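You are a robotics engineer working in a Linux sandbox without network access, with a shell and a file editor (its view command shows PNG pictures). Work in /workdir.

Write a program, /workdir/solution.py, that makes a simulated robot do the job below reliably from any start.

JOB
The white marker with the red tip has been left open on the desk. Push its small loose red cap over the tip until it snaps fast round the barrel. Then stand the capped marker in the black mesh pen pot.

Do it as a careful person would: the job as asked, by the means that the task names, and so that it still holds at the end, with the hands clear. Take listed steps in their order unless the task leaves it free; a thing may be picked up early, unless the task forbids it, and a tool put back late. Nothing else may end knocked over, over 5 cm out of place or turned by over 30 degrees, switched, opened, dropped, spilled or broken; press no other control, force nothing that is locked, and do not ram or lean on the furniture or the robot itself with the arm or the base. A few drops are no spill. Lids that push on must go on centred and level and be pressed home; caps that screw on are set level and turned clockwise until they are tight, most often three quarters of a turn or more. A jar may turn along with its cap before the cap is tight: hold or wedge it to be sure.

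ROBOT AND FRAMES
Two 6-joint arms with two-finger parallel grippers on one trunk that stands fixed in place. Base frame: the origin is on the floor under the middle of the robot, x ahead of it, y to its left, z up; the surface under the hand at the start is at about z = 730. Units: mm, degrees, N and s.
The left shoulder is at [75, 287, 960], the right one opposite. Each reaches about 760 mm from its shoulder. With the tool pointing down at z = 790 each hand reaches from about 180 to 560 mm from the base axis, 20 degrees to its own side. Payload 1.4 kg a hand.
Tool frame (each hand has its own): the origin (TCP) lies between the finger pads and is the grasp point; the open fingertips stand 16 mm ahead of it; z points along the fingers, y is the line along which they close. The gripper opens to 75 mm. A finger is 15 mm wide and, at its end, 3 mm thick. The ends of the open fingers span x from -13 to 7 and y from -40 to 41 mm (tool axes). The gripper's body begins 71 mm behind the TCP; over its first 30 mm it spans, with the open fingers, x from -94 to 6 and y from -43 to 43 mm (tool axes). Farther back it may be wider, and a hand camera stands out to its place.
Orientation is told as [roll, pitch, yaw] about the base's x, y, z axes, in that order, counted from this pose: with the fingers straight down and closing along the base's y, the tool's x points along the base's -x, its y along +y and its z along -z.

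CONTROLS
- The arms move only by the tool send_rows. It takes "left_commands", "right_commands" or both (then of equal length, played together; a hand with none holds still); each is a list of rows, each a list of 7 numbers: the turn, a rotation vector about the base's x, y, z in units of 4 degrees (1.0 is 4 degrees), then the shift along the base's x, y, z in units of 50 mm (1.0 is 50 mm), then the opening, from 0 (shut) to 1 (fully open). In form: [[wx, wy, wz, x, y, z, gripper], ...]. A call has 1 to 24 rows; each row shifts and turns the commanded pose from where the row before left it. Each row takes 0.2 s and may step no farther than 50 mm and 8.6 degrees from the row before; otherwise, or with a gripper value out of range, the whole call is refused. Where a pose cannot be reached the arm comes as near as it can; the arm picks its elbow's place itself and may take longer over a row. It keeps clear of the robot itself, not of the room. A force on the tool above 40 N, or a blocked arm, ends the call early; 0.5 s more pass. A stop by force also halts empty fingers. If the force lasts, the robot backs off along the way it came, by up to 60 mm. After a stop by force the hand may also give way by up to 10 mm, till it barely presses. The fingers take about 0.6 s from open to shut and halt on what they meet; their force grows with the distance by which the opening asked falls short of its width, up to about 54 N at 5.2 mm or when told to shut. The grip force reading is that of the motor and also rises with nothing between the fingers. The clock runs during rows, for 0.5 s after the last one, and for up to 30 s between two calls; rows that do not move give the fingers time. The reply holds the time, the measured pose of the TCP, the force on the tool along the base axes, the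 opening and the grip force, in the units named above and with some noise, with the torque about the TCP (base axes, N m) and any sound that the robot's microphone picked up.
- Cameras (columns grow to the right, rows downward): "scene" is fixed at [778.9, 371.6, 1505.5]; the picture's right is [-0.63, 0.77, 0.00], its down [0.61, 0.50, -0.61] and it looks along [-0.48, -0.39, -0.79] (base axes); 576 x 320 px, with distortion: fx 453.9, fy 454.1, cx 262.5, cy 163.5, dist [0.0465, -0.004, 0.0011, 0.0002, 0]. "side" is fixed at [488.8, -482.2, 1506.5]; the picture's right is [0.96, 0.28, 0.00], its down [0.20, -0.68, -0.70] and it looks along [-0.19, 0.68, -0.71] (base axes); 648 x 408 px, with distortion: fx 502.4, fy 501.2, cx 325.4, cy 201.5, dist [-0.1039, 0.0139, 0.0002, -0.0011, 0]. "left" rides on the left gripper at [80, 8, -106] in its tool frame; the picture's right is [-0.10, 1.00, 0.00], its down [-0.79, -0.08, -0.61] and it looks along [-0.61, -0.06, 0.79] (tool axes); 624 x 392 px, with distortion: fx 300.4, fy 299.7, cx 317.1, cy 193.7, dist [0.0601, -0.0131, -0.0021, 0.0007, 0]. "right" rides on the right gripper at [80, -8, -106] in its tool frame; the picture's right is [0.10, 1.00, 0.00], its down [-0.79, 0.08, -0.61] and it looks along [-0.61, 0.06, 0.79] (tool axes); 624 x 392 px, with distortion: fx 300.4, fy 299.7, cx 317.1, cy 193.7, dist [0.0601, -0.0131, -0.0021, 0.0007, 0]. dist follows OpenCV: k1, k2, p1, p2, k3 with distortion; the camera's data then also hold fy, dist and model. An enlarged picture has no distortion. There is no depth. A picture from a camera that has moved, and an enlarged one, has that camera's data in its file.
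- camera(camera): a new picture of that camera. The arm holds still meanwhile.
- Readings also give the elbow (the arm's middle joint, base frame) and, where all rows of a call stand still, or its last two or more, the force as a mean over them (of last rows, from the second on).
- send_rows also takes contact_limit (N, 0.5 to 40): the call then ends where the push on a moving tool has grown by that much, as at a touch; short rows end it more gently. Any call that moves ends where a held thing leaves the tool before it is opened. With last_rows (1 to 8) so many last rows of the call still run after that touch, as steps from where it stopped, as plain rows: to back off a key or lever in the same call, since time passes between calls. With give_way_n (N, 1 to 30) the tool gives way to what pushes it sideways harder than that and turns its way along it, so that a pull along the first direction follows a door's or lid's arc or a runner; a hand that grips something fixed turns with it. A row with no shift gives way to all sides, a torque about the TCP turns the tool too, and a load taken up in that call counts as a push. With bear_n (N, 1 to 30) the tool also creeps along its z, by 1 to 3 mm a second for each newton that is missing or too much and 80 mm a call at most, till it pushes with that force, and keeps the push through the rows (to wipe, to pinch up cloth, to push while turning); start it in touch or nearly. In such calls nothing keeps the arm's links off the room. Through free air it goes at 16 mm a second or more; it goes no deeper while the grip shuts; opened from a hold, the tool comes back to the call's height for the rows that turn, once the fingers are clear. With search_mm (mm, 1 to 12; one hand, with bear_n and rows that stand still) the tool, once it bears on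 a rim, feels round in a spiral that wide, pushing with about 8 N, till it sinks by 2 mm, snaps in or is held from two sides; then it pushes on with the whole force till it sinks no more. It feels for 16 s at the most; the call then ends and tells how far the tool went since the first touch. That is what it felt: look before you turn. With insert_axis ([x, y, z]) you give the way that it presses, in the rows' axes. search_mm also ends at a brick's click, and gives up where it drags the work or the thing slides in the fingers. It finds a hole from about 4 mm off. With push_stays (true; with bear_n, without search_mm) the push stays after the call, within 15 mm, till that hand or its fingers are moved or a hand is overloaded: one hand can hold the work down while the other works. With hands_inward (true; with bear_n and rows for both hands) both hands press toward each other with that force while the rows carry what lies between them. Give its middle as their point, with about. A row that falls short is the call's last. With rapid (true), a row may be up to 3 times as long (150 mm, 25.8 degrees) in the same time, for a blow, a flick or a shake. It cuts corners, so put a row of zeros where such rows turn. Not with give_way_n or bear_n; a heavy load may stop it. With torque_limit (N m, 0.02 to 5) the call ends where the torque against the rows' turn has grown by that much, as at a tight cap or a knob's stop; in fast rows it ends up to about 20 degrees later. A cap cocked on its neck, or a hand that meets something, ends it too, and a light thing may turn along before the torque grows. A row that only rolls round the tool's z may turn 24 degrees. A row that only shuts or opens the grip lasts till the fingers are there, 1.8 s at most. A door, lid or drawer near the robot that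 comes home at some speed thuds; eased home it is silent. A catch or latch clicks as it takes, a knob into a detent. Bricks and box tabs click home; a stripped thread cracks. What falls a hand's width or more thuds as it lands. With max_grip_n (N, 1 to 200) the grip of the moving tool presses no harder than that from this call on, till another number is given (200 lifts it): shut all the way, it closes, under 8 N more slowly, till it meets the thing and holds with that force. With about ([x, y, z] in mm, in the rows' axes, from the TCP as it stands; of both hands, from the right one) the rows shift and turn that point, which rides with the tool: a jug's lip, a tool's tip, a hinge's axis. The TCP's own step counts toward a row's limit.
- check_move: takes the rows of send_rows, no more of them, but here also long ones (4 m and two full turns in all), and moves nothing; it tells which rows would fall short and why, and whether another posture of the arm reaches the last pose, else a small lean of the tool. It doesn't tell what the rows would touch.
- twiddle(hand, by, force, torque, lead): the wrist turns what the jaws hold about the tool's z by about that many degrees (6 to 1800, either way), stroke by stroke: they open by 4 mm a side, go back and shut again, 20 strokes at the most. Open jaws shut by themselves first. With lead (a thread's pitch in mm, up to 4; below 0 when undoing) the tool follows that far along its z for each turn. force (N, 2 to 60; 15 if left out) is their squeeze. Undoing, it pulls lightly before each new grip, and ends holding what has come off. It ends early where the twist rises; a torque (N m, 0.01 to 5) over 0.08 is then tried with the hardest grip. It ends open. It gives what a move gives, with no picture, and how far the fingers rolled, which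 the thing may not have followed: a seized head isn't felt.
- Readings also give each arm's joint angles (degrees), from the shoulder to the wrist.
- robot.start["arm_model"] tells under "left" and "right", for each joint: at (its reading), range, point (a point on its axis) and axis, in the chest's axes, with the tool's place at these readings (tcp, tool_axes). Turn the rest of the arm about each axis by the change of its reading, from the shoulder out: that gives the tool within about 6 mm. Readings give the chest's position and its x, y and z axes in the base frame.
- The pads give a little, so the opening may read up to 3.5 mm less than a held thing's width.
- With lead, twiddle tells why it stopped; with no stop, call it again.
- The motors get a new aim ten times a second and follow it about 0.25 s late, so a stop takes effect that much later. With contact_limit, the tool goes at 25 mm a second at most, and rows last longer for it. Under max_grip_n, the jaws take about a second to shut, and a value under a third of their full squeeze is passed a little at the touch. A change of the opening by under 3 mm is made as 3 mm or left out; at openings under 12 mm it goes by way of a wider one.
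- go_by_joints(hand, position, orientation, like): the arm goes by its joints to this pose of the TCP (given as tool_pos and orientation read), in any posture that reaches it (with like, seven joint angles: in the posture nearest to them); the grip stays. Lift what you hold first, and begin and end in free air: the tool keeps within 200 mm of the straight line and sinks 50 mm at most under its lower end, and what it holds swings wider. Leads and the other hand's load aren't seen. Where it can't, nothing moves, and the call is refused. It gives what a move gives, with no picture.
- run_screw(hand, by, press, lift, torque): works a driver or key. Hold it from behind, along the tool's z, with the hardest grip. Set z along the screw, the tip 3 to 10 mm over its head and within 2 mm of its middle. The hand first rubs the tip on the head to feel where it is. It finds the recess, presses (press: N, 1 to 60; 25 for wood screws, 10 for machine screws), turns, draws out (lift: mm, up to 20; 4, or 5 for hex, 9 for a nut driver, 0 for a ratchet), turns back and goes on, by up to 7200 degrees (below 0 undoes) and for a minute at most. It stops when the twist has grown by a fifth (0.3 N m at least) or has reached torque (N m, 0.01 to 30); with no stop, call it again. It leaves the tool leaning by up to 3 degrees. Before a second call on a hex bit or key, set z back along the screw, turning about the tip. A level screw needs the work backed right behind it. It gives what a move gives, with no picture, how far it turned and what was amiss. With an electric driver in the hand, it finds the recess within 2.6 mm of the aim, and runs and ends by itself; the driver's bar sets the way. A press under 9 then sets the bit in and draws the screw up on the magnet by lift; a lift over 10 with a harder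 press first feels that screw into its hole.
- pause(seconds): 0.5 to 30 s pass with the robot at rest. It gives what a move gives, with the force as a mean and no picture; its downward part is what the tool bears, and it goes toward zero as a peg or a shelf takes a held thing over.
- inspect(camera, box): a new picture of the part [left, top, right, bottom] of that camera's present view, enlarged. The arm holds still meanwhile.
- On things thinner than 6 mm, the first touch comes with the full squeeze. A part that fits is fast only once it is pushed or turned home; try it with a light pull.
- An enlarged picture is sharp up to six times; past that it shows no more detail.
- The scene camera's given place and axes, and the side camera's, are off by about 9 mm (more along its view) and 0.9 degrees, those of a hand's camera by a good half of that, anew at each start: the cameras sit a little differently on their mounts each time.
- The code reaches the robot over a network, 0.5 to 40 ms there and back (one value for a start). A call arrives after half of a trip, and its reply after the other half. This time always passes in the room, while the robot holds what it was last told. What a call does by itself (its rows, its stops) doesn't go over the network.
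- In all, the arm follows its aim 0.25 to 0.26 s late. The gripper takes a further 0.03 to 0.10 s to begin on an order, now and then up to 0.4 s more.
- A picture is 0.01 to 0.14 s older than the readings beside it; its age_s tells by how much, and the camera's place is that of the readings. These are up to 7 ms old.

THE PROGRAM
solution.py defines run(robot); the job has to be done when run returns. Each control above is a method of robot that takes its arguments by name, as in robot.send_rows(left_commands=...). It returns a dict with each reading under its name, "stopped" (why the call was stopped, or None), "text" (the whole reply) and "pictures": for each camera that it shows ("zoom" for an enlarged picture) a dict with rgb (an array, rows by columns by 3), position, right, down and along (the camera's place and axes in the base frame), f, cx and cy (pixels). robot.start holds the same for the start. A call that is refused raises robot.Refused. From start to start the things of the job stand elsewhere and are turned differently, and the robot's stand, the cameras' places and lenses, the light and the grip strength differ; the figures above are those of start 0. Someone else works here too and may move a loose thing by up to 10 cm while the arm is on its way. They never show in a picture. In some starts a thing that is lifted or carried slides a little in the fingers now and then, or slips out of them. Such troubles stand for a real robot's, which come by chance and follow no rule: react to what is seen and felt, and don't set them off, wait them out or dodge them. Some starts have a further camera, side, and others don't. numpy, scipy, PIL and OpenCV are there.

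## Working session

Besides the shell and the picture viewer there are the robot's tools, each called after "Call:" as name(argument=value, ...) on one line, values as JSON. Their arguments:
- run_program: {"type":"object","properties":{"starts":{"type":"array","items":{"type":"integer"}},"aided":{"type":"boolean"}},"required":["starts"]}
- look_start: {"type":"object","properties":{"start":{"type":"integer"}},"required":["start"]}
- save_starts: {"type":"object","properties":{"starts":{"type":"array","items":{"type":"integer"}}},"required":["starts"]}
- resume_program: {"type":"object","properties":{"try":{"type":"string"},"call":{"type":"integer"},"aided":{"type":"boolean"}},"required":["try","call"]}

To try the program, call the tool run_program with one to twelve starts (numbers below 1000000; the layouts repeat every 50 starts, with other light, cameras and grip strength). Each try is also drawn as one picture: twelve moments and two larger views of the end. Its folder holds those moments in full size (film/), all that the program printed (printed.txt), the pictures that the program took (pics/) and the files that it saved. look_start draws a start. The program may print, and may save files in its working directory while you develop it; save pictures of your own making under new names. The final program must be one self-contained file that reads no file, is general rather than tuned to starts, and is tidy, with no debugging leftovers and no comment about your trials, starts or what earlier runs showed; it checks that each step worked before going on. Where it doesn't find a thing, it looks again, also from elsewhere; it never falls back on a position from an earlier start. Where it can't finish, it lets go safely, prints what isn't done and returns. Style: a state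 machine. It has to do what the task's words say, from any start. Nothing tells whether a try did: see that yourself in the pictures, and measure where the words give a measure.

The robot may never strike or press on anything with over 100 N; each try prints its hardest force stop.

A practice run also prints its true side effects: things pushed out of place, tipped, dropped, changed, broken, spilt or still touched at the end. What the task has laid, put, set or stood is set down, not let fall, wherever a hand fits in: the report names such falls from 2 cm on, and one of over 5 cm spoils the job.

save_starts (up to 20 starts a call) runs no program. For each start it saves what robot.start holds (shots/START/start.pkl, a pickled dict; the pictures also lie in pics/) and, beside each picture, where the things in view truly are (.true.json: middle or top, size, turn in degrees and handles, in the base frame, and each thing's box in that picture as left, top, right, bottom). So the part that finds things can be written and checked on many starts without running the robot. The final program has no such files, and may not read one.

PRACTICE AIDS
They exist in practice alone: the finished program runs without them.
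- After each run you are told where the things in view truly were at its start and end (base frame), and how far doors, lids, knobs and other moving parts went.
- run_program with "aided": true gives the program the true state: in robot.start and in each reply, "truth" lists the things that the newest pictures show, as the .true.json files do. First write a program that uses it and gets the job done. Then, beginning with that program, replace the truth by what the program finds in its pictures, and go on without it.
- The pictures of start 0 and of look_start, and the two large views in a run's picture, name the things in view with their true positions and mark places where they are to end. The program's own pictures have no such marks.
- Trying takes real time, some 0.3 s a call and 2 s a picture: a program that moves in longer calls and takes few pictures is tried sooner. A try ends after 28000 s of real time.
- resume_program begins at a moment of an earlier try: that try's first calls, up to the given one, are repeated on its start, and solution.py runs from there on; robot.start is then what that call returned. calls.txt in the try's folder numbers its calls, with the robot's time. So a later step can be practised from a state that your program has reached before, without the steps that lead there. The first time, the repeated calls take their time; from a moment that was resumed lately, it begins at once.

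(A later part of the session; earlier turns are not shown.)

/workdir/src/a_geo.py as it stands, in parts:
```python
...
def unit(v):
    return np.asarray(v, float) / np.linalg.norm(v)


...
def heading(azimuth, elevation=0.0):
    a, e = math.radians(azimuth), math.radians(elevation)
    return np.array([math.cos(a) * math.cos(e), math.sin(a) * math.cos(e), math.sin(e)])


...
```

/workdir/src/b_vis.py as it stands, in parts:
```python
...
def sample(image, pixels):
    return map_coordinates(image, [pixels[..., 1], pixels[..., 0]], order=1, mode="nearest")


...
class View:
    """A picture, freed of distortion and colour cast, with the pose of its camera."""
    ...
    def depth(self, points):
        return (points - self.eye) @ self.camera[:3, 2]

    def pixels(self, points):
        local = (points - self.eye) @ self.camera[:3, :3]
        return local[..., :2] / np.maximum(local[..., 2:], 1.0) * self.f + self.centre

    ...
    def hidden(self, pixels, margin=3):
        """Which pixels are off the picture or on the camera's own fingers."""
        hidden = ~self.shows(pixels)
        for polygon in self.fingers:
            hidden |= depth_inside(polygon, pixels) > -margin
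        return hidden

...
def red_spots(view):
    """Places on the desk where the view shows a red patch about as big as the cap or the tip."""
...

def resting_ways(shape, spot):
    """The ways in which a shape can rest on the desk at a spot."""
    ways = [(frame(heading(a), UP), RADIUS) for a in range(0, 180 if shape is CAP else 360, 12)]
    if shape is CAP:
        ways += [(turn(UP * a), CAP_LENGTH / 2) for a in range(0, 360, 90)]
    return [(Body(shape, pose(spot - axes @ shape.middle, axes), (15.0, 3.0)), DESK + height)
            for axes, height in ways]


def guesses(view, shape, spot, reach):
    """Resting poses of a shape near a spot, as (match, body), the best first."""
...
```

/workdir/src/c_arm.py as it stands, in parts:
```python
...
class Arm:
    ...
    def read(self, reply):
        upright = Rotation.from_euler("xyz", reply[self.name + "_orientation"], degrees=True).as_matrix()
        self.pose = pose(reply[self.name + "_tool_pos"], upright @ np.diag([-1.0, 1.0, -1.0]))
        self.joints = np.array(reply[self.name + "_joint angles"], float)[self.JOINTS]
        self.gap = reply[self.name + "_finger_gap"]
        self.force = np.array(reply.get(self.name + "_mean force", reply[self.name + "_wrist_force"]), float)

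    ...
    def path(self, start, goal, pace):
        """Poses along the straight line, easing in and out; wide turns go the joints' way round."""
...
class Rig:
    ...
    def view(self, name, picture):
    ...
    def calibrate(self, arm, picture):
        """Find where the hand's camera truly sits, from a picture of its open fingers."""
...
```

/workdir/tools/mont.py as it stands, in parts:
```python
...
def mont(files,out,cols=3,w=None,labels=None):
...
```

```bash
cd /workdir && cat solution.py && cat tools/mont.py && ls runs/005_start0 runs/005_start0/* | head -80 && tail -20 runs/005_start0/calls.txt && cat shots/0/pics/000_scene.true.json | head -120
```

```text
import pickle, time
import numpy as np, cv2
from scipy.spatial.transform import Rotation as Rot
from scipy.optimize import least_squares
R0=np.diag([-1.0,1.0,-1.0])
def unit(v):
    v=np.asarray(v,float); return v/np.linalg.norm(v)
def rpy2R(o): return Rot.from_euler('xyz',o,degrees=True).as_matrix()@R0
def R2rpy(R): return Rot.from_matrix(R@R0.T).as_euler('xyz',degrees=True)
def rv(v): return Rot.from_rotvec(np.asarray(v,float),degrees=True).as_matrix()
def tov(R): return Rot.from_matrix(R).as_rotvec(degrees=True)
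J=[0,1,3,4,5,6]
class Kin:
    def __init__(s,start,h):
        m=start['arm_model'][h]
        C=np.array(start['chest axes']).T; c=np.array(start['chest position'])
        s.at=np.array(m['at'])[J]; s.rng=np.array(m['range'])[J]
        s.pt=np.array(m['point'])[J]@C.T+c; s.ax=np.array([unit(a) for a in np.array(m['axis'])[J]@C.T])
        s.p=C@np.array(m['tcp'])+c; s.R=C@Rot.from_matrix(np.array(m['tool_axes']).T).as_matrix()
    def fk(s,q,full=False):
        R=np.eye(3); t=np.zeros(3); pts=[];axs=[]
        for k in range(6):
            pts.append(R@s.pt[k]+t); axs.append(R@s.ax[k])
            Q=rv(s.ax[k]*(q[k]-s.at[k]))
            t=R@(s.pt[k]-Q@s.pt[k])+t; R=R@Q
        if full: return R@s.p+t,R@s.R,np.array(pts),np.array(axs)
        return R@s.p+t,R@s.R
    def ik(s,p,R,q0=None,margin=0):
        q=np.array(s.at if q0 is None else q0,float)
        for it in range(60):
            pp,RR,pts,axs=s.fk(q,True)
            e=np.r_[p-pp,np.radians(tov(R@RR.T))*200]
            if np.linalg.norm(e)<0.05: break
            Jm=np.r_[np.cross(axs,pp-pts).T,axs.T*200]
            dq=np.degrees(np.linalg.solve(Jm.T@Jm+100*np.eye(6),Jm.T@e))
            dq*=min(1,20/np.abs(dq).max())
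            q=np.clip(q+dq,s.rng[:,0]+margin,s.rng[:,1]-margin)
        return q,np.linalg.norm(e)
def project(pic,P):
    P=np.atleast_2d(P)-pic['position']
    x=P@pic['right']/(P@pic['along']); y=P@pic['down']/(P@pic['along'])
    if 'dist' in pic:
        k1,k2,p1,p2,k3=pic['dist']; r2=x*x+y*y; g=1+k1*r2+k2*r2*r2+k3*r2**3
        x,y=x*g+2*p1*x*y+p2*(r2+2*x*x),y*g+p1*(r2+2*y*y)+2*p2*x*y
    return np.c_[pic['f']*x+pic['cx'],pic.get('fy',pic['f'])*y+pic['cy']]
class X:
    def __init__(s,robot):
        s.r=robot; s.last=robot.start; s.g={h:min(1,robot.start[h+'_finger_gap']/75) for h in('left','right')}; s.log=[]
    def pose(s,h): return np.array(s.last[h+'_tool_pos']),rpy2R(s.last[h+'_orientation'])
    def show(s,h,tag=''):
        l=s.last
        print(tag,h,'t',l['t'],'pos',l[h+'_tool_pos'],'ori',l[h+'_orientation'],'F',l[h+'_wrist_force'],'gap',l[h+'_finger_gap'],l[h+'_finger_force'],'q',l[h+'_joint angles'],'STOP' if l['stopped'] else '',l['stopped'] or '')
    def rows(s,h,rows,**kw):
        s.last=s.r.send_rows(**{h+'_commands':[[float(x) for x in r] for r in rows]},**kw); return s.last
    def rel(s,h,d,w=(0,0,0),step=30,astep=7,n=None,**kw):
        d=np.array(d,float); w=np.array(w,float)
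        n=n or int(max(1,np.ceil(np.linalg.norm(d)/step),np.ceil(np.linalg.norm(w)/astep)))
        rows=[list(w/n/4)+list(d/n/50)+[s.g[h]]]*n
        for i in range(0,n,24):
            s.rows(h,rows[i:i+24],**kw)
            if s.last['stopped']: break
        return s.last
    def go(s,h,p,R=None,it=1,**kw):
        for i in range(it):
            p0,Rc=s.pose(h)
            s.rel(h,np.array(p)-p0,tov(R@Rc.T) if R is not None else (0,0,0),**kw)
        return s.last
    def grip(s,h,g,**kw):
        s.g[h]=g; return s.rows(h,[[0]*6+[g]],**kw)
    def cam(s,c,tag=''):
        r=s.r.camera(camera=c); s.log.append((tag,c,r)); s.save(); return r['pictures'][c]
    def zoom(s,c,box,tag=''):
        r=s.r.inspect(camera=c,box=[int(b) for b in box]); s.log.append((tag,c,r)); s.save(); return r['pictures']['zoom']
    def save(s):
        pickle.dump([(a,b,dict(c)) for a,b,c in s.log],open('log.pkl','wb'))
def truth(r,name):
    return [t for t in r['truth'] if t['name']==name][0]
def run(robot):
    x=X(robot)
    p,R=x.pose('left')
    for tgt in ([300,100,900],[120,100,900],[900,100,900],[250,-90,1020]):
        r=robot.check_move(left_commands=[[0,0,0]+list((np.array(tgt)-p)/50)+[1]])
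        print(tgt,{k:v for k,v in r.items() if k!='truth'})
    for xx in range(100,260,20):
        r=robot.check_move(left_commands=[[0,0,0]+list((np.array([260,0,800])+[0,120,0]-p)/50)+[1],[0,0,0,(xx-260)/50,0,0,1]])
        print(xx,r['text'])
    print(robot.pause(seconds=0.5).keys())
    for b in ([0,0,104,65],[100,100,200,200],[-20,-20,100,60],[500,300,700,420],[10.5,20.5,60.2,50.7],[0,0,624,392],[0,0,20,12]):
        try:
            z=x.zoom('left',b); print(b,z['rgb'].shape,z['f'],z['cx'],z['cy'],x.log[-1][2]['text'])
        except Exception as e: print(b,repr(e))
    try: robot.camera(camera='foo')
    except Exception as e: print(repr(e))
import sys,cv2,numpy as np
def mont(files,out,cols=3,w=None,labels=None):
    ims=[cv2.imread(f) if isinstance(f,str) else f for f in files]
    w=w or max(i.shape[1] for i in ims)
    ims=[cv2.resize(i,(w,int(i.shape[0]*w/i.shape[1])),interpolation=cv2.INTER_AREA if i.shape[1]>w else cv2.INTER_CUBIC) for i in ims]
    h=max(i.shape[0] for i in ims)
    rows=(len(ims)+cols-1)//cols
    M=np.zeros((rows*h,cols*w,3),np.uint8)
    for k,i in enumerate(ims):
        i=i.copy()
        lab=labels[k] if labels else (files[k][-28:] if isinstance(files[k],str) else str(k))
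        cv2.putText(i,lab,(3,14),0,0.45,(0,255,255),1)
        M[k//cols*h:k//cols*h+i.shape[0],k%cols*w:k%cols*w+w]=i
    cv2.imwrite(out,M)
if __name__=='__main__':
    mont(sys.argv[4:],sys.argv[1],int(sys.argv[2]),int(sys.argv[3]))
runs/005_start0/calls.txt
runs/005_start0/film.png
runs/005_start0/log.pkl
runs/005_start0/printed.txt
runs/005_start0/solution.py

runs/005_start0:
calls.txt
film
film.png
log.pkl
pics
printed.txt
solution.py

runs/005_start0/film:
00_0s.png
01_5s.png
02_5s.png
03_12s.png
04_17s.png
05_17s.png
06_24s.png
07_24s.png
08_29s.png
09_31s.png
10_31s.png
11_32s.png

runs/005_start0/pics:
000_left.json
000_left.png
000_right.json
000_right.png
000_scene.json
000_scene.png
000_side.json
000_side.png
003_left.json
003_left.png
004_zoom.json
004_zoom.png
008_left.json
008_left.png
009_zoom.json
009_zoom.png
010_zoom.json
010_zoom.png
012_left.json
012_left.png
013_zoom.json
013_zoom.png
014_zoom.json
014_zoom.png
017_left.json
017_left.png
018_zoom.json
018_zoom.png
020_left.json
020_left.png
021_zoom.json
021_zoom.png
026_right.json
026_right.png
027_zoom.json
027_zoom.png
031_right.json
031_right.png
032_zoom.json
032_zoom.png
034_right.json
034_right.png
035_zoom.json
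035_zoom.png
037_right.json
037_right.png
038_zoom.json
038_zoom.png
047_left.json
047_left.png
38 26.8 s send_rows
39 27.6 s send_rows
40 28.3 s send_rows
41 29.0 s send_rows
42 29.1 s camera
43 29.1 s inspect
44 29.1 s camera
45 29.2 s inspect
46 29.2 s inspect
47 30.4 s send_rows
48 31.1 s send_rows
49 31.2 s camera
50 31.2 s inspect
51 31.3 s camera
52 31.3 s inspect
53 31.4 s inspect
54 31.4 s camera
55 31.5 s camera
56 31.5 s inspect
57 31.6 s inspect
{"time_s": 0.0, "things": [{"name": "marker", "centre": [317.0, 29.0, 739.0], "size": [18.0, 18.0, 127.0], "yaw": -90.0, "tilt": 90, "foot_top_z": [726.0, 752.0], "box": [258, 145, 299, 186]}, {"name": "pen pot", "centre": [565.0, 198.0, 779.0], "size": [80.0, 80.0, 98.0], "yaw": -112.0, "tilt": 0, "foot_top_z": [730.0, 828.0], "box": [243, 259, 295, 331]}, {"name": "marker cap", "centre": [400.0, -132.0, 750.0], "size": [21.0, 18.0, 40.0], "yaw": -90.0, "tilt": 0, "foot_top_z": [730.0, 770.0], "box": [192, 139, 203, 157]}, {"name": "ink pad lid", "centre": [310.0, 290.0, 742.0], "handles": [[276.0, 290.0, 743.0]], "moves": "turns", "axis": [0.0, 1.0, 0.0], "pivot": [350.0, 290.0, 741.0], "now": -0.0, "shut_open": [0.0, 170.0], "box": [355, 203, 427, 265]}, {"name": "ink pad", "centre": [314.0, 290.0, 735.0], "size": [108.0, 70.0, 11.0], "yaw": -90.0, "tilt": 0, "foot_top_z": [730.0, 741.0], "box": [356, 230, 407, 265]}, {"name": "dial", "centre": [500.0, -70.0, 778.0], "moves": "turns", "axis": [0.0, 0.0, -1.0], "pivot": [500.0, -70.0, 769.0], "now": 0.0, "shut_open": [0.0, 355.0], "box": [165, 170, 199, 202]}, {"name": "kitchen timer", "centre": [500.0, -70.0, 747.0], "size": [62.0, 62.0, 34.0], "yaw": -90.0, "tilt": 0, "foot_top_z": [730.0, 764.0], "box": [168, 188, 201, 211]}, {"name": "headphones", "centre": [350.0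, -370.0, 767.0], "size": [165.0, 183.0, 73.0], "yaw": -70.0, "tilt": 0, "foot_top_z": [730.0, 803.0], "handles": [[430.0, -341.0, 747.0]], "box": [102, 44, 184, 117]}, {"name": "pencil", "centre": [530.0, -250.0, 734.0], "size": [172.0, 8.0, 8.0], "yaw": -80.0, "tilt": 0, "foot_top_z": [730.0, 738.0], "box": [83, 145, 148, 179]}, {"name": "eraser", "centre": [510.0, -330.0, 736.0], "size": [62.0, 22.0, 12.0], "yaw": -65.0, "tilt": 0, "foot_top_z": [730.0, 742.0], "box": [83, 130, 113, 145]}]}
```

View /workdir/start0/pics/000_scene.png

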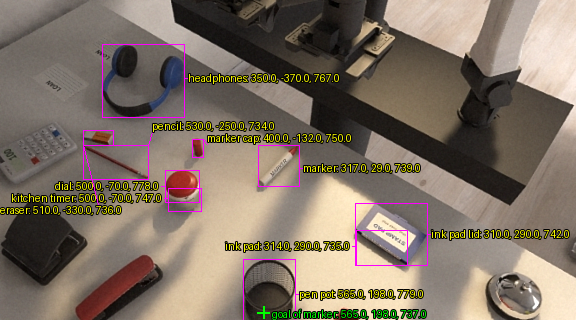

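```bash
cd /workdir && cat > tools/ld.py <<'EOF'
import sys,json,pickle,glob,os; sys.path.insert(0,'/workdir/tools'); from mont import mont
for f in sorted(glob.glob('/workdir/src/*.py')): exec(compile(open(f).read(),f,'exec'))
class Rb: pass
def load(s):
    r=Rb(); r.start=pickle.load(open(f'/workdir/shots/{s}/start.pkl','rb')); return r
def truths(s):
    T={}
    for f in glob.glob(f'/workdir/shots/{s}/pics/*.true.json'):
        for t in json.load(open(f))['things']: T[t['name']]=t
    return T
def loadv(f):
    d=pickle.load(open(f,'rb')); pic=dict(d['pic']); pic['rgb']=cv2.imdecode(pic.pop('png'),1)
    v=View(pic,d['camera']); v.fingers=d['fingers']; return v,d
EOF
cat > tools/t6.py <<'EOF'
exec(open('tools/ld.py').read())
def note(*a): pass
ims=[];labs=[]
for s in range(0,24):
    r=load(s); rig=Rig(r); T=truths(s)
    if 'pen pot' not in T: print(s,'no pot'); continue
    c=np.array(T['pen pot']['centre'])
    for name in ('scene','side','left'):
        v=rig.view(name,r.start['pictures'][name]); p=v.pixels(c); h=int(90*v.f/v.depth(c))
        M=np.array([[80/h,0,80-p[0]*80/h],[0,80/h,80-p[1]*80/h]])
        ims.append(cv2.warpAffine(v.raw[...,::-1].copy(),M,(160,160),flags=cv2.INTER_CUBIC)); labs.append(f'{s}{name}')
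mont(ims,'viz/pots.png',9,160,labs)
EOF
python3 tools/t6.py
```

```text
(no output)
```

View /workdir/viz/pots.png

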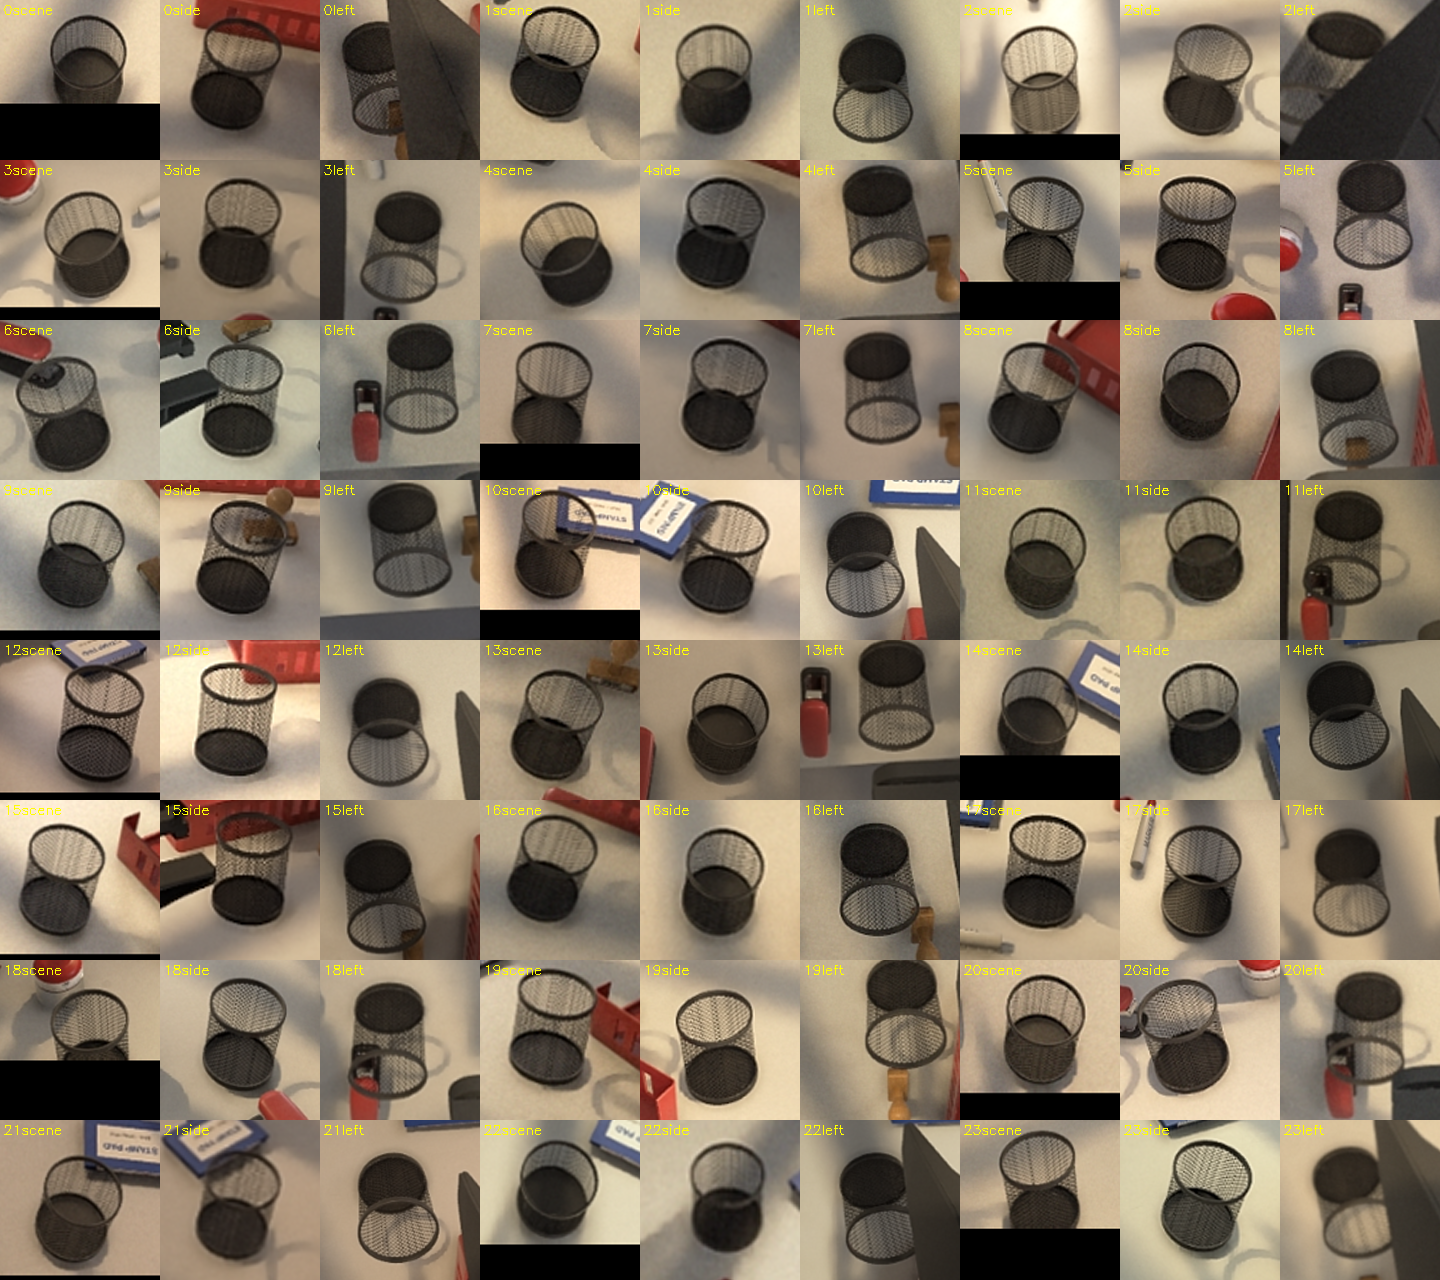

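```bash
cd /workdir && python3 - <<'EOF'
s=open('src/b_vis.py').read()
new='''def pot_spots(view):
    """Places where the view shows a thin dark ring over a dark disc, as (match, foot), the best first."""
    cell = 2.5
    grid = np.stack(np.meshgrid(*(np.arange(*span, cell) for span in WORK_AREA), indexing="ij"), -1)

    def layer(height):
        points = np.dstack([grid, np.full(grid.shape[:2], DESK + height)]).reshape(-1, 3)
        pixels = view.pixels(points)
        light = np.where(view.hidden(pixels, 0), np.nan, sample(view.light, pixels))
        return np.pad(light.reshape(grid.shape[:2]), 24, constant_values=np.nan)

    def ring(light, radius, azimuth):
        i, j = np.rint(heading(azimuth)[:2] * radius / cell).astype(int) + 24
        return light[i:i + grid.shape[0], j:j + grid.shape[1]]

    rim, foot = layer(POT_HEIGHT - 2), layer(3)
    match = np.zeros(grid.shape[:2])
    for a in range(0, 360, 10):
        line = np.minimum(ring(rim, 37.5, a), ring(rim, 40, a))
        thin = np.minimum(ring(rim, 47, a), ring(rim, 30, a)) - line
        match += np.nan_to_num(np.clip(thin / 0.15, -0.3, 1), nan=0.1) / 54
        solid = ring(foot, 52, a) - np.maximum(ring(foot, 28, a), ring(foot, 10, a))
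        match += np.nan_to_num(np.clip(solid / 0.3, -1, 1), nan=0.3) / 108
    peaks = np.argwhere((match == cv2.dilate(match, np.ones((31, 31)))) & (match > 0.3))
    return sorted(((match[i, j], np.append(grid[i, j], DESK)) for i, j in peaks), key=lambda entry: -entry[0])


def resting_ways('''
s=s.replace('def resting_ways(',new,1)
open('src/b_vis.py','w').write(s)
EOF
cat > tools/t7.py <<'EOF'
exec(open('tools/ld.py').read())
def note(*a): pass
t0=time.time()
for s in range(0,60):
    r=load(s); rig=Rig(r); T=truths(s)
    c=np.array(T['pen pot']['centre']); out=f'{s:2d} '
    for a in rig.arms.values(): rig.calibrate(a,r.start['pictures'][a.name])
    for name in ('scene','side','left','right'):
        v=rig.view(name,r.start['pictures'][name]); sp=pot_spots(v)
        good=[(m,p) for m,p in sp if np.linalg.norm(p[:2]-c[:2])<70]; bad=[m for m,p in sp if np.linalg.norm(p[:2]-c[:2])>=70]
        out+=f'| {good[0][0] if good else 0:.2f} e{np.linalg.norm(good[0][1][:2]-c[:2]) if good else 0:2.0f} bad {max(bad,default=0):.2f} '
    print(out)
print(time.time()-t0)
EOF
python3 tools/t7.py
```

```text
 0 | 0.65 e18 bad 0.42 | 0.85 e10 bad 0.38 | 0.61 e14 bad 0.00 | 0.00 e 0 bad 0.37 
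 1 | 0.88 e27 bad 0.00 | 0.79 e 8 bad 0.45 | 0.89 e11 bad 0.32 | 0.00 e 0 bad 0.35 
 2 | 0.85 e 6 bad 0.41 | 0.85 e 5 bad 0.36 | 0.48 e31 bad 0.33 | 0.55 e48 bad 0.37 
 3 | 0.69 e 9 bad 0.34 | 0.81 e 8 bad 0.43 | 1.00 e 4 bad 0.30 | 0.32 e15 bad 0.33 
 4 | 0.75 e18 bad 0.00 | 0.80 e11 bad 0.48 | 0.91 e26 bad 0.33 | 0.00 e 0 bad 0.36 
 5 | 0.78 e 7 bad 0.51 | 0.99 e13 bad 0.33 | 0.86 e38 bad 0.35 | 0.53 e41 bad 0.35 
 6 | 0.72 e25 bad 0.35 | 0.89 e 3 bad 0.37 | 0.67 e56 bad 0.33 | 0.00 e 0 bad 0.37 
 7 | 0.82 e13 bad 0.34 | 0.84 e 7 bad 0.35 | 0.92 e34 bad 0.00 | 0.00 e 0 bad 0.39 
 8 | 0.67 e11 bad 0.33 | 0.64 e11 bad 0.47 | 0.84 e20 bad 0.00 | 0.00 e 0 bad 0.36 
 9 | 0.89 e 5 bad 0.40 | 0.81 e 2 bad 0.31 | 0.96 e31 bad 0.33 | 0.00 e 0 bad 0.34 
10 | 0.74 e23 bad 0.33 | 0.81 e 5 bad 0.35 | 0.84 e19 bad 0.31 | 0.58 e57 bad 0.33 
11 | 0.71 e 5 bad 0.35 | 0.75 e18 bad 0.41 | 0.74 e20 bad 0.00 | 0.00 e 0 bad 0.41 
12 | 0.90 e19 bad 0.32 | 0.89 e 7 bad 0.32 | 0.83 e10 bad 0.31 | 0.74 e27 bad 0.33 
13 | 0.82 e12 bad 0.00 | 0.66 e 6 bad 0.37 | 0.70 e51 bad 0.00 | 0.00 e 0 bad 0.35 
14 | 0.53 e 6 bad 0.36 | 0.78 e 5 bad 0.33 | 0.82 e11 bad 0.32 | 0.89 e12 bad 0.30 
15 | 0.88 e23 bad 0.30 | 0.81 e26 bad 0.42 | 0.70 e30 bad 0.34 | 0.00 e 0 bad 0.34 
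16 | 0.83 e16 bad 0.33 | 0.72 e 1 bad 0.36 | 0.92 e 2 bad 0.32 | 0.00 e 0 bad 0.34 
17 | 0.99 e13 bad 0.36 | 0.85 e 4 bad 0.41 | 0.88 e 6 bad 0.34 | 0.37 e24 bad 0.34 
18 | 0.63 e18 bad 0.32 | 0.90 e 6 bad 0.38 | 0.81 e11 bad 0.30 | 0.00 e 0 bad 0.32 
19 | 0.89 e23 bad 0.36 | 0.92 e10 bad 0.36 | 0.84 e44 bad 0.00 | 0.00 e 0 bad 0.34 
20 | 0.73 e10 bad 0.40 | 0.85 e19 bad 0.33 | 0.68 e18 bad 0.30 | 0.63 e24 bad 0.35 
21 | 0.66 e13 bad 0.33 | 0.71 e 8 bad 0.35 | 0.86 e 7 bad 0.00 | 0.00 e 0 bad 0.38 
22 | 0.54 e12 bad 0.42 | 0.79 e 9 bad 0.42 | 0.66 e11 bad 0.00 | 0.83 e15 bad 0.35 
23 | 0.77 e17 bad 0.41 | 0.94 e10 bad 0.36 | 0.62 e 7 bad 0.00 | 0.00 e 0 bad 0.35 
24 | 0.76 e 8 bad 0.44 | 0.73 e 0 bad 0.35 | 0.36 e10 bad 0.32 | 0.00 e 0 bad 0.35 
25 | 0.63 e 8 bad 0.41 | 0.78 e 8 bad 0.34 | 0.87 e10 bad 0.00 | 0.00 e 0 bad 0.00 
26 | 0.89 e28 bad 0.47 | 0.90 e11 bad 0.42 | 0.85 e20 bad 0.00 | 0.71 e15 bad 0.38 
27 | 0.85 e24 bad 0.36 | 0.81 e 7 bad 0.36 | 0.85 e12 bad 0.33 | 0.00 e 0 bad 0.34 
28 | 0.89 e 8 bad 0.34 | 0.83 e 5 bad 0.48 | 0.77 e24 bad 0.00 | 0.58 e43 bad 0.35 
29 | 1.00 e13 bad 0.34 | 0.89 e10 bad 0.37 | 0.85 e10 bad 0.00 | 0.54 e29 bad 0.39 
30 | 0.94 e17 bad 0.42 | 0.97 e 6 bad 0.32 | 0.70 e46 bad 0.00 | 0.00 e 0 bad 0.38 
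31 | 0.78 e14 bad 0.32 | 0.92 e20 bad 0.35 | 0.85 e30 bad 0.32 | 0.00 e 0 bad 0.33 
32 | 0.70 e21 bad 0.37 | 0.78 e 6 bad 0.37 | 0.56 e53 bad 0.00 | 0.00 e 0 bad 0.32 
33 | 0.88 e11 bad 0.32 | 0.91 e 4 bad 0.36 | 0.97 e14 bad 0.00 | 0.00 e 0 bad 0.31 
34 | 0.69 e15 bad 0.42 | 0.75 e 6 bad 0.41 | 0.98 e30 bad 0.00 | 0.00 e 0 bad 0.31 
35 | 0.79 e 4 bad 0.42 | 0.91 e 5 bad 0.32 | 0.72 e33 bad 0.31 | 0.00 e 0 bad 0.35 
36 | 0.40 e19 bad 0.00 | 0.79 e11 bad 0.48 | 0.38 e34 bad 0.30 | 0.00 e 0 bad 0.44 
37 | 0.80 e15 bad 0.36 | 0.80 e 6 bad 0.37 | 0.92 e11 bad 0.00 | 0.00 e 0 bad 0.33 
38 | 1.00 e26 bad 0.36 | 0.65 e 9 bad 0.36 | 0.93 e26 bad 0.31 | 0.42 e25 bad 0.38 
39 | 0.92 e16 bad 0.41 | 0.82 e16 bad 0.43 | 0.85 e20 bad 0.00 | 0.00 e 0 bad 0.33 
40 | 0.75 e 7 bad 0.35 | 0.64 e17 bad 0.46 | 0.69 e48 bad 0.00 | 0.00 e 0 bad 0.32 
41 | 0.87 e18 bad 0.34 | 0.99 e 3 bad 0.33 | 0.88 e10 bad 0.31 | 0.45 e30 bad 0.38 
42 | 0.84 e15 bad 0.42 | 0.80 e 7 bad 0.33 | 0.33 e18 bad 0.36 | 0.00 e 0 bad 0.34 
43 | 0.67 e 9 bad 0.34 | 0.64 e 3 bad 0.38 | 0.94 e16 bad 0.00 | 0.44 e42 bad 0.35 
44 | 0.89 e10 bad 0.39 | 0.71 e 4 bad 0.38 | 0.87 e23 bad 0.30 | 0.00 e 0 bad 0.35 
45 | 0.86 e 9 bad 0.00 | 0.77 e 8 bad 0.36 | 0.99 e29 bad 0.00 | 0.00 e 0 bad 0.35 
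46 | 0.72 e11 bad 0.38 | 0.88 e 6 bad 0.36 | 0.84 e19 bad 0.30 | 0.49 e54 bad 0.39 
47 | 0.89 e10 bad 0.33 | 0.64 e 3 bad 0.33 | 1.00 e11 bad 0.33 | 0.00 e 0 bad 0.39 
48 | 0.64 e10 bad 0.38 | 0.70 e 8 bad 0.34 | 1.00 e25 bad 0.00 | 0.00 e 0 bad 0.31 
49 | 0.80 e 5 bad 0.31 | 0.88 e 4 bad 0.38 | 0.87 e13 bad 0.00 | 0.47 e17 bad 0.37 
50 | 0.91 e 8 bad 0.34 | 0.80 e13 bad 0.34 | 0.75 e14 bad 0.31 | 0.00 e 0 bad 0.37 
51 | 0.85 e18 bad 0.33 | 0.76 e14 bad 0.30 | 0.86 e16 bad 0.00 | 0.78 e25 bad 0.31 
52 | 0.87 e 8 bad 0.38 | 0.87 e 8 bad 0.34 | 0.74 e43 bad 0.30 | 0.00 e 0 bad 0.40 
53 | 0.80 e56 bad 0.33 | 0.85 e 8 bad 0.30 | 1.00 e 2 bad 0.32 | 0.00 e 0 bad 0.34 
54 | 0.82 e 3 bad 0.34 | 0.85 e23 bad 0.44 | 0.91 e31 bad 0.00 | 0.00 e 0 bad 0.34 
55 | 0.90 e19 bad 0.32 | 0.69 e 5 bad 0.37 | 0.80 e40 bad 0.31 | 0.00 e 0 bad 0.36 
56 | 0.90 e 5 bad 0.31 | 0.76 e 5 bad 0.45 | 0.63 e47 bad 0.00 | 0.00 e 0 bad 0.37 
57 | 0.85 e 3 bad 0.38 | 0.84 e 4 bad 0.48 | 0.93 e34 bad 0.00 | 0.00 e 0 bad 0.34 
58 | 0.72 e15 bad 0.45 | 0.79 e 7 bad 0.39 | 0.78 e16 bad 0.00 | 0.00 e 0 bad 0.34 
59 | 0.84 e 5 bad 0.38 | 0.83 e 6 bad 0.34 | 0.91 e36 bad 0.31 | 0.00 e 0 bad 0.37 
35.17993140220642
```

```bash
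cd /workdir && cat > tools/t8.py <<'EOF'
exec(open('tools/ld.py').read())
def note(*a): pass
t0=time.time()
for s in range(0,60):
    r=load(s); rig=Rig(r); T=truths(s)
    tip=np.array(T['marker']['centre'])+[-42,0,0]; cap=np.array(T['marker cap']['centre']); out=f'{s:2d} '
    for a in rig.arms.values(): rig.calibrate(a,r.start['pictures'][a.name])
    for name in ('scene','side','left','right'):
        v=rig.view(name,r.start['pictures'][name]); sp=red_spots(v)
        out+=f'| n{len(sp):2d} '
        for shape,p in ((MARKER,tip),(CAP,cap)):
            m=[guesses(v,shape,q,8)[0][0] for q in sp]
            d=[np.linalg.norm(q[:2]-p[:2]) for q in sp]
            g=max([a for a,b in zip(m,d) if b<45],default=0); b=max([a for a,b in zip(m,d) if b>=45],default=0)
            out+=f'{g:.2f}/{b:.2f} '.replace('0.','.')
    print(out)
print(time.time()-t0)
EOF
python3 tools/t8.py
```

```text
 0 | n 5 .64/.60 .82/.65 | n 3 .71/.56 .79/.35 | n 6 .80/.55 .84/.58 | n 5 .82/.51 .85/.62 
 1 | n 4 .68/.56 .82/.59 | n 4 .63/.62 .77/.65 | n 5 .77/.48 .85/.72 | n 4 .78/.54 .83/.60 
 2 | n 4 .40/.53 .74/.63 | n 3 .73/.55 .78/.40 | n 1 .00/.47 .00/.21 | n 3 .81/.53 .83/.40 
 3 | n 5 .67/.54 .79/.64 | n 3 .63/.64 .73/.65 | n 5 .76/.62 .82/.52 | n 3 .78/.57 .81/.40 
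 4 | n 4 .73/.67 .81/.56 | n 3 .59/.73 .79/.76 | n 5 .75/.61 .82/.70 | n 5 .70/.52 .78/.59 
 5 | n 4 .47/.47 .67/.59 | n 2 .68/.44 .78/.37 | n 5 .76/.65 .82/.54 | n 2 .74/.47 .79/.39 
 6 | n 5 .77/.67 .83/.55 | n 3 .75/.51 .79/.40 | n 4 .75/.63 .82/.51 | n 4 .75/.72 .77/.44 
 7 | n 4 .37/.53 .71/.71 | n 4 .55/.68 .73/.48 | n 5 .75/.61 .83/.55 | n 5 .72/.48 .79/.60 
 8 | n 4 .60/.57 .80/.53 | n 4 .58/.61 .82/.67 | n 5 .77/.57 .83/.58 | n 3 .75/.48 .79/.45 
 9 | n 6 .44/.60 .77/.63 | n 2 .66/.54 .80/.30 | n 5 .77/.71 .85/.54 | n 4 .78/.57 .78/.57 
10 | n 4 .41/.46 .73/.63 | n 3 .63/.58 .79/.38 | n 5 .78/.50 .87/.63 | n 4 .75/.49 .78/.41 
11 | n 4 .50/.59 .72/.75 | n 5 .61/.60 .75/.67 | n 6 .77/.62 .82/.57 | n 2 .76/.43 .80/.40 
12 | n 2 .60/.42 .17/.26 | n 2 .78/.45 .81/.43 | n 5 .77/.53 .84/.57 | n 5 .79/.50 .82/.62 
13 | n 3 .67/.64 .81/.32 | n 5 .57/.57 .79/.73 | n 4 .74/.57 .82/.55 | n 5 .74/.49 .79/.60 
14 | n 3 .57/.58 .80/.65 | n 4 .68/.66 .80/.61 | n 6 .80/.58 .86/.74 | n 5 .77/.52 .80/.63 
15 | n 2 .47/.58 .76/.22 | n 4 .78/.55 .82/.42 | n 6 .80/.60 .00/.83 | n 4 .77/.65 .81/.39 
16 | n 2 .69/.65 .78/.33 | n 4 .58/.61 .72/.73 | n 6 .81/.59 .86/.55 | n 4 .73/.47 .76/.61 
17 | n 2 .72/.64 .29/.39 | n 3 .41/.45 .75/.61 | n 5 .77/.57 .81/.57 | n 4 .75/.51 .80/.40 
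18 | n 4 .46/.52 .79/.65 | n 3 .51/.50 .81/.24 | n 5 .75/.58 .81/.57 | n 3 .77/.49 .80/.37 
19 | n 2 .48/.51 .82/.20 | n 2 .82/.52 .81/.42 | n 5 .00/.65 .00/.81 | n 5 .00/.53 .79/.59 
20 | n 4 .45/.57 .73/.75 | n 4 .73/.61 .80/.60 | n 6 .75/.60 .83/.56 | n 5 .72/.49 .79/.59 
21 | n 3 .55/.59 .81/.70 | n 4 .50/.67 .75/.71 | n 6 .85/.59 .86/.55 | n 4 .00/.51 .80/.59 
22 | n 3 .55/.59 .77/.64 | n 4 .47/.68 .73/.66 | n 6 .78/.61 .84/.55 | n 5 .81/.58 .85/.63 
23 | n 4 .74/.67 .79/.57 | n 2 .48/.55 .80/.21 | n 5 .80/.55 .00/.81 | n 4 .83/.66 .77/.57 
24 | n 4 .68/.58 .78/.62 | n 4 .44/.56 .65/.66 | n 5 .75/.62 .69/.63 | n 3 .76/.48 .78/.42 
25 | n 5 .66/.57 .81/.64 | n 3 .66/.58 .76/.37 | n 5 .78/.60 .84/.55 | n 4 .81/.68 .83/.62 
26 | n 4 .40/.54 .74/.22 | n 5 .77/.65 .82/.56 | n 5 .76/.64 .81/.52 | n 3 .78/.47 .80/.38 
27 | n 3 .48/.62 .78/.29 | n 5 .39/.64 .75/.73 | n 5 .84/.51 .84/.72 | n 4 .81/.54 .74/.60 
28 | n 3 .54/.55 .82/.48 | n 6 .48/.55 .85/.71 | n 6 .76/.57 .83/.59 | n 3 .74/.48 .79/.60 
29 | n 2 .58/.61 .00/.52 | n 5 .48/.49 .79/.64 | n 5 .83/.60 .84/.53 | n 2 .82/.42 .74/.40 
30 | n 3 .53/.54 .61/.38 | n 2 .75/.47 .81/.42 | n 6 .76/.60 .00/.82 | n 3 .74/.49 .76/.40 
31 | n 4 .42/.62 .71/.59 | n 4 .72/.65 .77/.56 | n 5 .75/.60 .82/.51 | n 4 .76/.48 .77/.62 
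32 | n 3 .50/.61 .50/.71 | n 5 .48/.55 .81/.66 | n 6 .76/.63 .80/.58 | n 4 .78/.52 .78/.61 
33 | n 3 .60/.65 .74/.33 | n 4 .71/.60 .77/.57 | n 5 .78/.61 .84/.66 | n 4 .75/.67 .78/.39 
34 | n 4 .67/.57 .81/.64 | n 2 .65/.61 .79/.34 | n 6 .75/.58 .82/.55 | n 4 .78/.53 .80/.61 
35 | n 4 .42/.57 .70/.71 | n 4 .72/.63 .80/.57 | n 4 .74/.61 .79/.52 | n 3 .84/.52 .86/.39 
36 | n 2 .64/.63 .31/.35 | n 3 .46/.57 .69/.23 | n 3 .75/.55 .00/.80 | n 3 .79/.48 .81/.57 
37 | n 3 .54/.60 .75/.63 | n 4 .65/.66 .76/.62 | n 7 .75/.69 .83/.57 | n 4 .76/.51 .81/.61 
38 | n 2 .62/.49 .78/.29 | n 4 .62/.59 .70/.71 | n 6 .72/.72 .82/.57 | n 3 .75/.51 .81/.41 
39 | n 2 .61/.60 .78/.30 | n 4 .53/.64 .78/.64 | n 6 .76/.59 .83/.56 | n 3 .73/.48 .77/.37 
40 | n 2 .57/.59 .76/.35 | n 2 .72/.59 .78/.38 | n 5 .73/.53 .00/.82 | n 5 .74/.54 .72/.61 
41 | n 2 .54/.38 .17/.25 | n 5 .74/.68 .81/.52 | n 6 .76/.63 .84/.55 | n 4 .72/.53 .77/.62 
42 | n 4 .70/.62 .75/.58 | n 3 .47/.57 .69/.34 | n 3 .84/.78 .44/.42 | n 2 .83/.52 .84/.38 
43 | n 2 .68/.64 .79/.35 | n 4 .50/.61 .78/.72 | n 5 .76/.57 .83/.54 | n 3 .74/.54 .80/.59 
44 | n 3 .56/.53 .14/.36 | n 5 .65/.54 .81/.62 | n 4 .75/.65 .82/.51 | n 4 .74/.50 .78/.58 
45 | n 4 .67/.71 .79/.56 | n 4 .48/.52 .71/.69 | n 5 .76/.62 .82/.63 | n 2 .75/.45 .77/.41 
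46 | n 4 .72/.63 .77/.57 | n 2 .46/.55 .79/.28 | n 6 .76/.65 .30/.52 | n 4 .78/.48 .79/.48 
47 | n 3 .49/.66 .75/.28 | n 5 .57/.54 .78/.65 | n 5 .84/.60 .85/.55 | n 2 .84/.45 .77/.37 
48 | n 5 .51/.60 .82/.66 | n 2 .58/.54 .80/.28 | n 7 .76/.57 .83/.74 | n 6 .75/.49 .79/.63 
49 | n 2 .55/.60 .51/.30 | n 4 .75/.63 .81/.76 | n 5 .76/.65 .83/.55 | n 3 .74/.47 .79/.39 
50 | n 2 .60/.53 .79/.30 | n 5 .58/.52 .79/.66 | n 5 .78/.53 .84/.59 | n 5 .80/.53 .84/.62 
51 | n 4 .53/.53 .81/.42 | n 5 .65/.55 .85/.59 | n 7 .77/.56 .83/.59 | n 5 .75/.49 .78/.60 
52 | n 2 .51/.50 .76/.23 | n 4 .70/.63 .77/.56 | n 5 .77/.66 .82/.51 | n 3 .75/.46 .78/.39 
53 | n 2 .00/.55 .00/.81 | n 4 .74/.59 .80/.56 | n 6 .78/.65 .72/.60 | n 2 .78/.46 .80/.40 
54 | n 5 .39/.54 .57/.71 | n 4 .61/.54 .78/.62 | n 6 .78/.70 .84/.56 | n 5 .77/.53 .81/.60 
55 | n 4 .58/.53 .77/.50 | n 5 .63/.57 .77/.63 | n 4 .76/.62 .81/.58 | n 3 .80/.49 .84/.40 
56 | n 2 .46/.52 .83/.21 | n 5 .64/.54 .80/.64 | n 5 .77/.65 .83/.60 | n 2 .77/.46 .80/.40 
57 | n 2 .51/.53 .81/.23 | n 4 .65/.61 .79/.58 | n 7 .77/.63 .84/.53 | n 4 .76/.49 .80/.60 
58 | n 6 .53/.57 .82/.74 | n 3 .52/.51 .80/.54 | n 5 .78/.60 .83/.57 | n 2 .73/.43 .78/.46 
59 | n 5 .36/.62 .81/.63 | n 6 .60/.58 .80/.64 | n 5 .83/.61 .84/.61 | n 4 .81/.58 .81/.63 
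49.32948160171509
```

```bash
cd /workdir && python3 - <<'EOF'
exec(open('tools/ld.py').read())
r=load(0); rig=Rig(r)
for a in rig.arms.values(): print(a.name,a.limits.tolist(),a.rest,a.points.round().tolist())
# things by name: heights and offsets from marker / pot
import collections
D=collections.defaultdict(list)
for s in range(50):
    T=truths(s); m=np.array(T['marker']['centre']); p=np.array(T['pen pot']['centre'])
    for n,t in T.items():
        if 'size' not in t: continue
        c=np.array(t['centre']); u=unit((p-[75,287,0])[:2]); cam=p[:2]-u*135
        D[n].append((np.linalg.norm(c[:2]-m[:2]),np.linalg.norm(c[:2]-p[:2]),np.linalg.norm(c[:2]-cam),t['foot_top_z'][1],*t['size'][:2]))
for n,v in D.items():
    v=np.array(v); print(f'{n:22s} n{len(v):3d} min d marker {v[:,0].min():4.0f} pot {v[:,1].min():4.0f} camspot {v[:,2].min():4.0f} top {v[:,3].max():.0f} size {v[0,4:]}')
EOF
```

```text
left [[-148.0, 173.0], [-88.0, 118.0], [2.0, 175.0], [-88.0, 88.0], [2.0, 178.0], [-118.0, 118.0]] [39.14  6.9  88.3  84.6  89.58 38.98] [[60.0, 300.0, 919.0], [76.0, 287.0, 960.0], [100.0, 267.0, 1222.0], [294.0, 110.0, 1260.0], [325.0, 85.0, 1186.0], [294.0, 109.0, 1150.0]]
right [[-148.0, 173.0], [-88.0, 118.0], [2.0, 175.0], [-88.0, 88.0], [2.0, 178.0], [-118.0, 118.0]] [41.01 11.04 83.5  85.34 90.23 40.78] [[60.0, -300.0, 919.0], [75.0, -287.0, 960.0], [113.0, -254.0, 1219.0], [301.0, -90.0, 1260.0], [331.0, -64.0, 1186.0], [302.0, -90.0, 1150.0]]
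marker                 n 50 min d marker    0 pot  128 camspot   92 top 752 size [18. 18.]
pen pot                n 50 min d marker  128 pot    0 camspot  135 top 828 size [80. 80.]
marker cap             n 50 min d marker  181 pot  193 camspot  234 top 770 size [21. 18.]
ink pad                n 50 min d marker  261 pot  112 camspot   31 top 741 size [108.  70.]
kitchen timer          n 50 min d marker  208 pot  133 camspot  175 top 764 size [62. 62.]
headphones             n 50 min d marker  400 pot  436 camspot  478 top 803 size [165. 183.]
pencil                 n 33 min d marker  351 pot  295 camspot  357 top 738 size [172.   8.]
eraser                 n 22 min d marker  408 pot  377 camspot  432 top 742 size [62. 22.]
desk bell              n 16 min d marker  482 pot  304 camspot  244 top 792 size [85. 85.]
loan card              n  2 min d marker  579 pot  770 camspot  789 top 730 size [127.  76.]
calculator             n  2 min d marker  526 pot  642 camspot  678 top 750 size [100. 145.]
desk lamp              n  2 min d marker  696 pot  819 camspot  856 top 1186 size [170. 374.]
```

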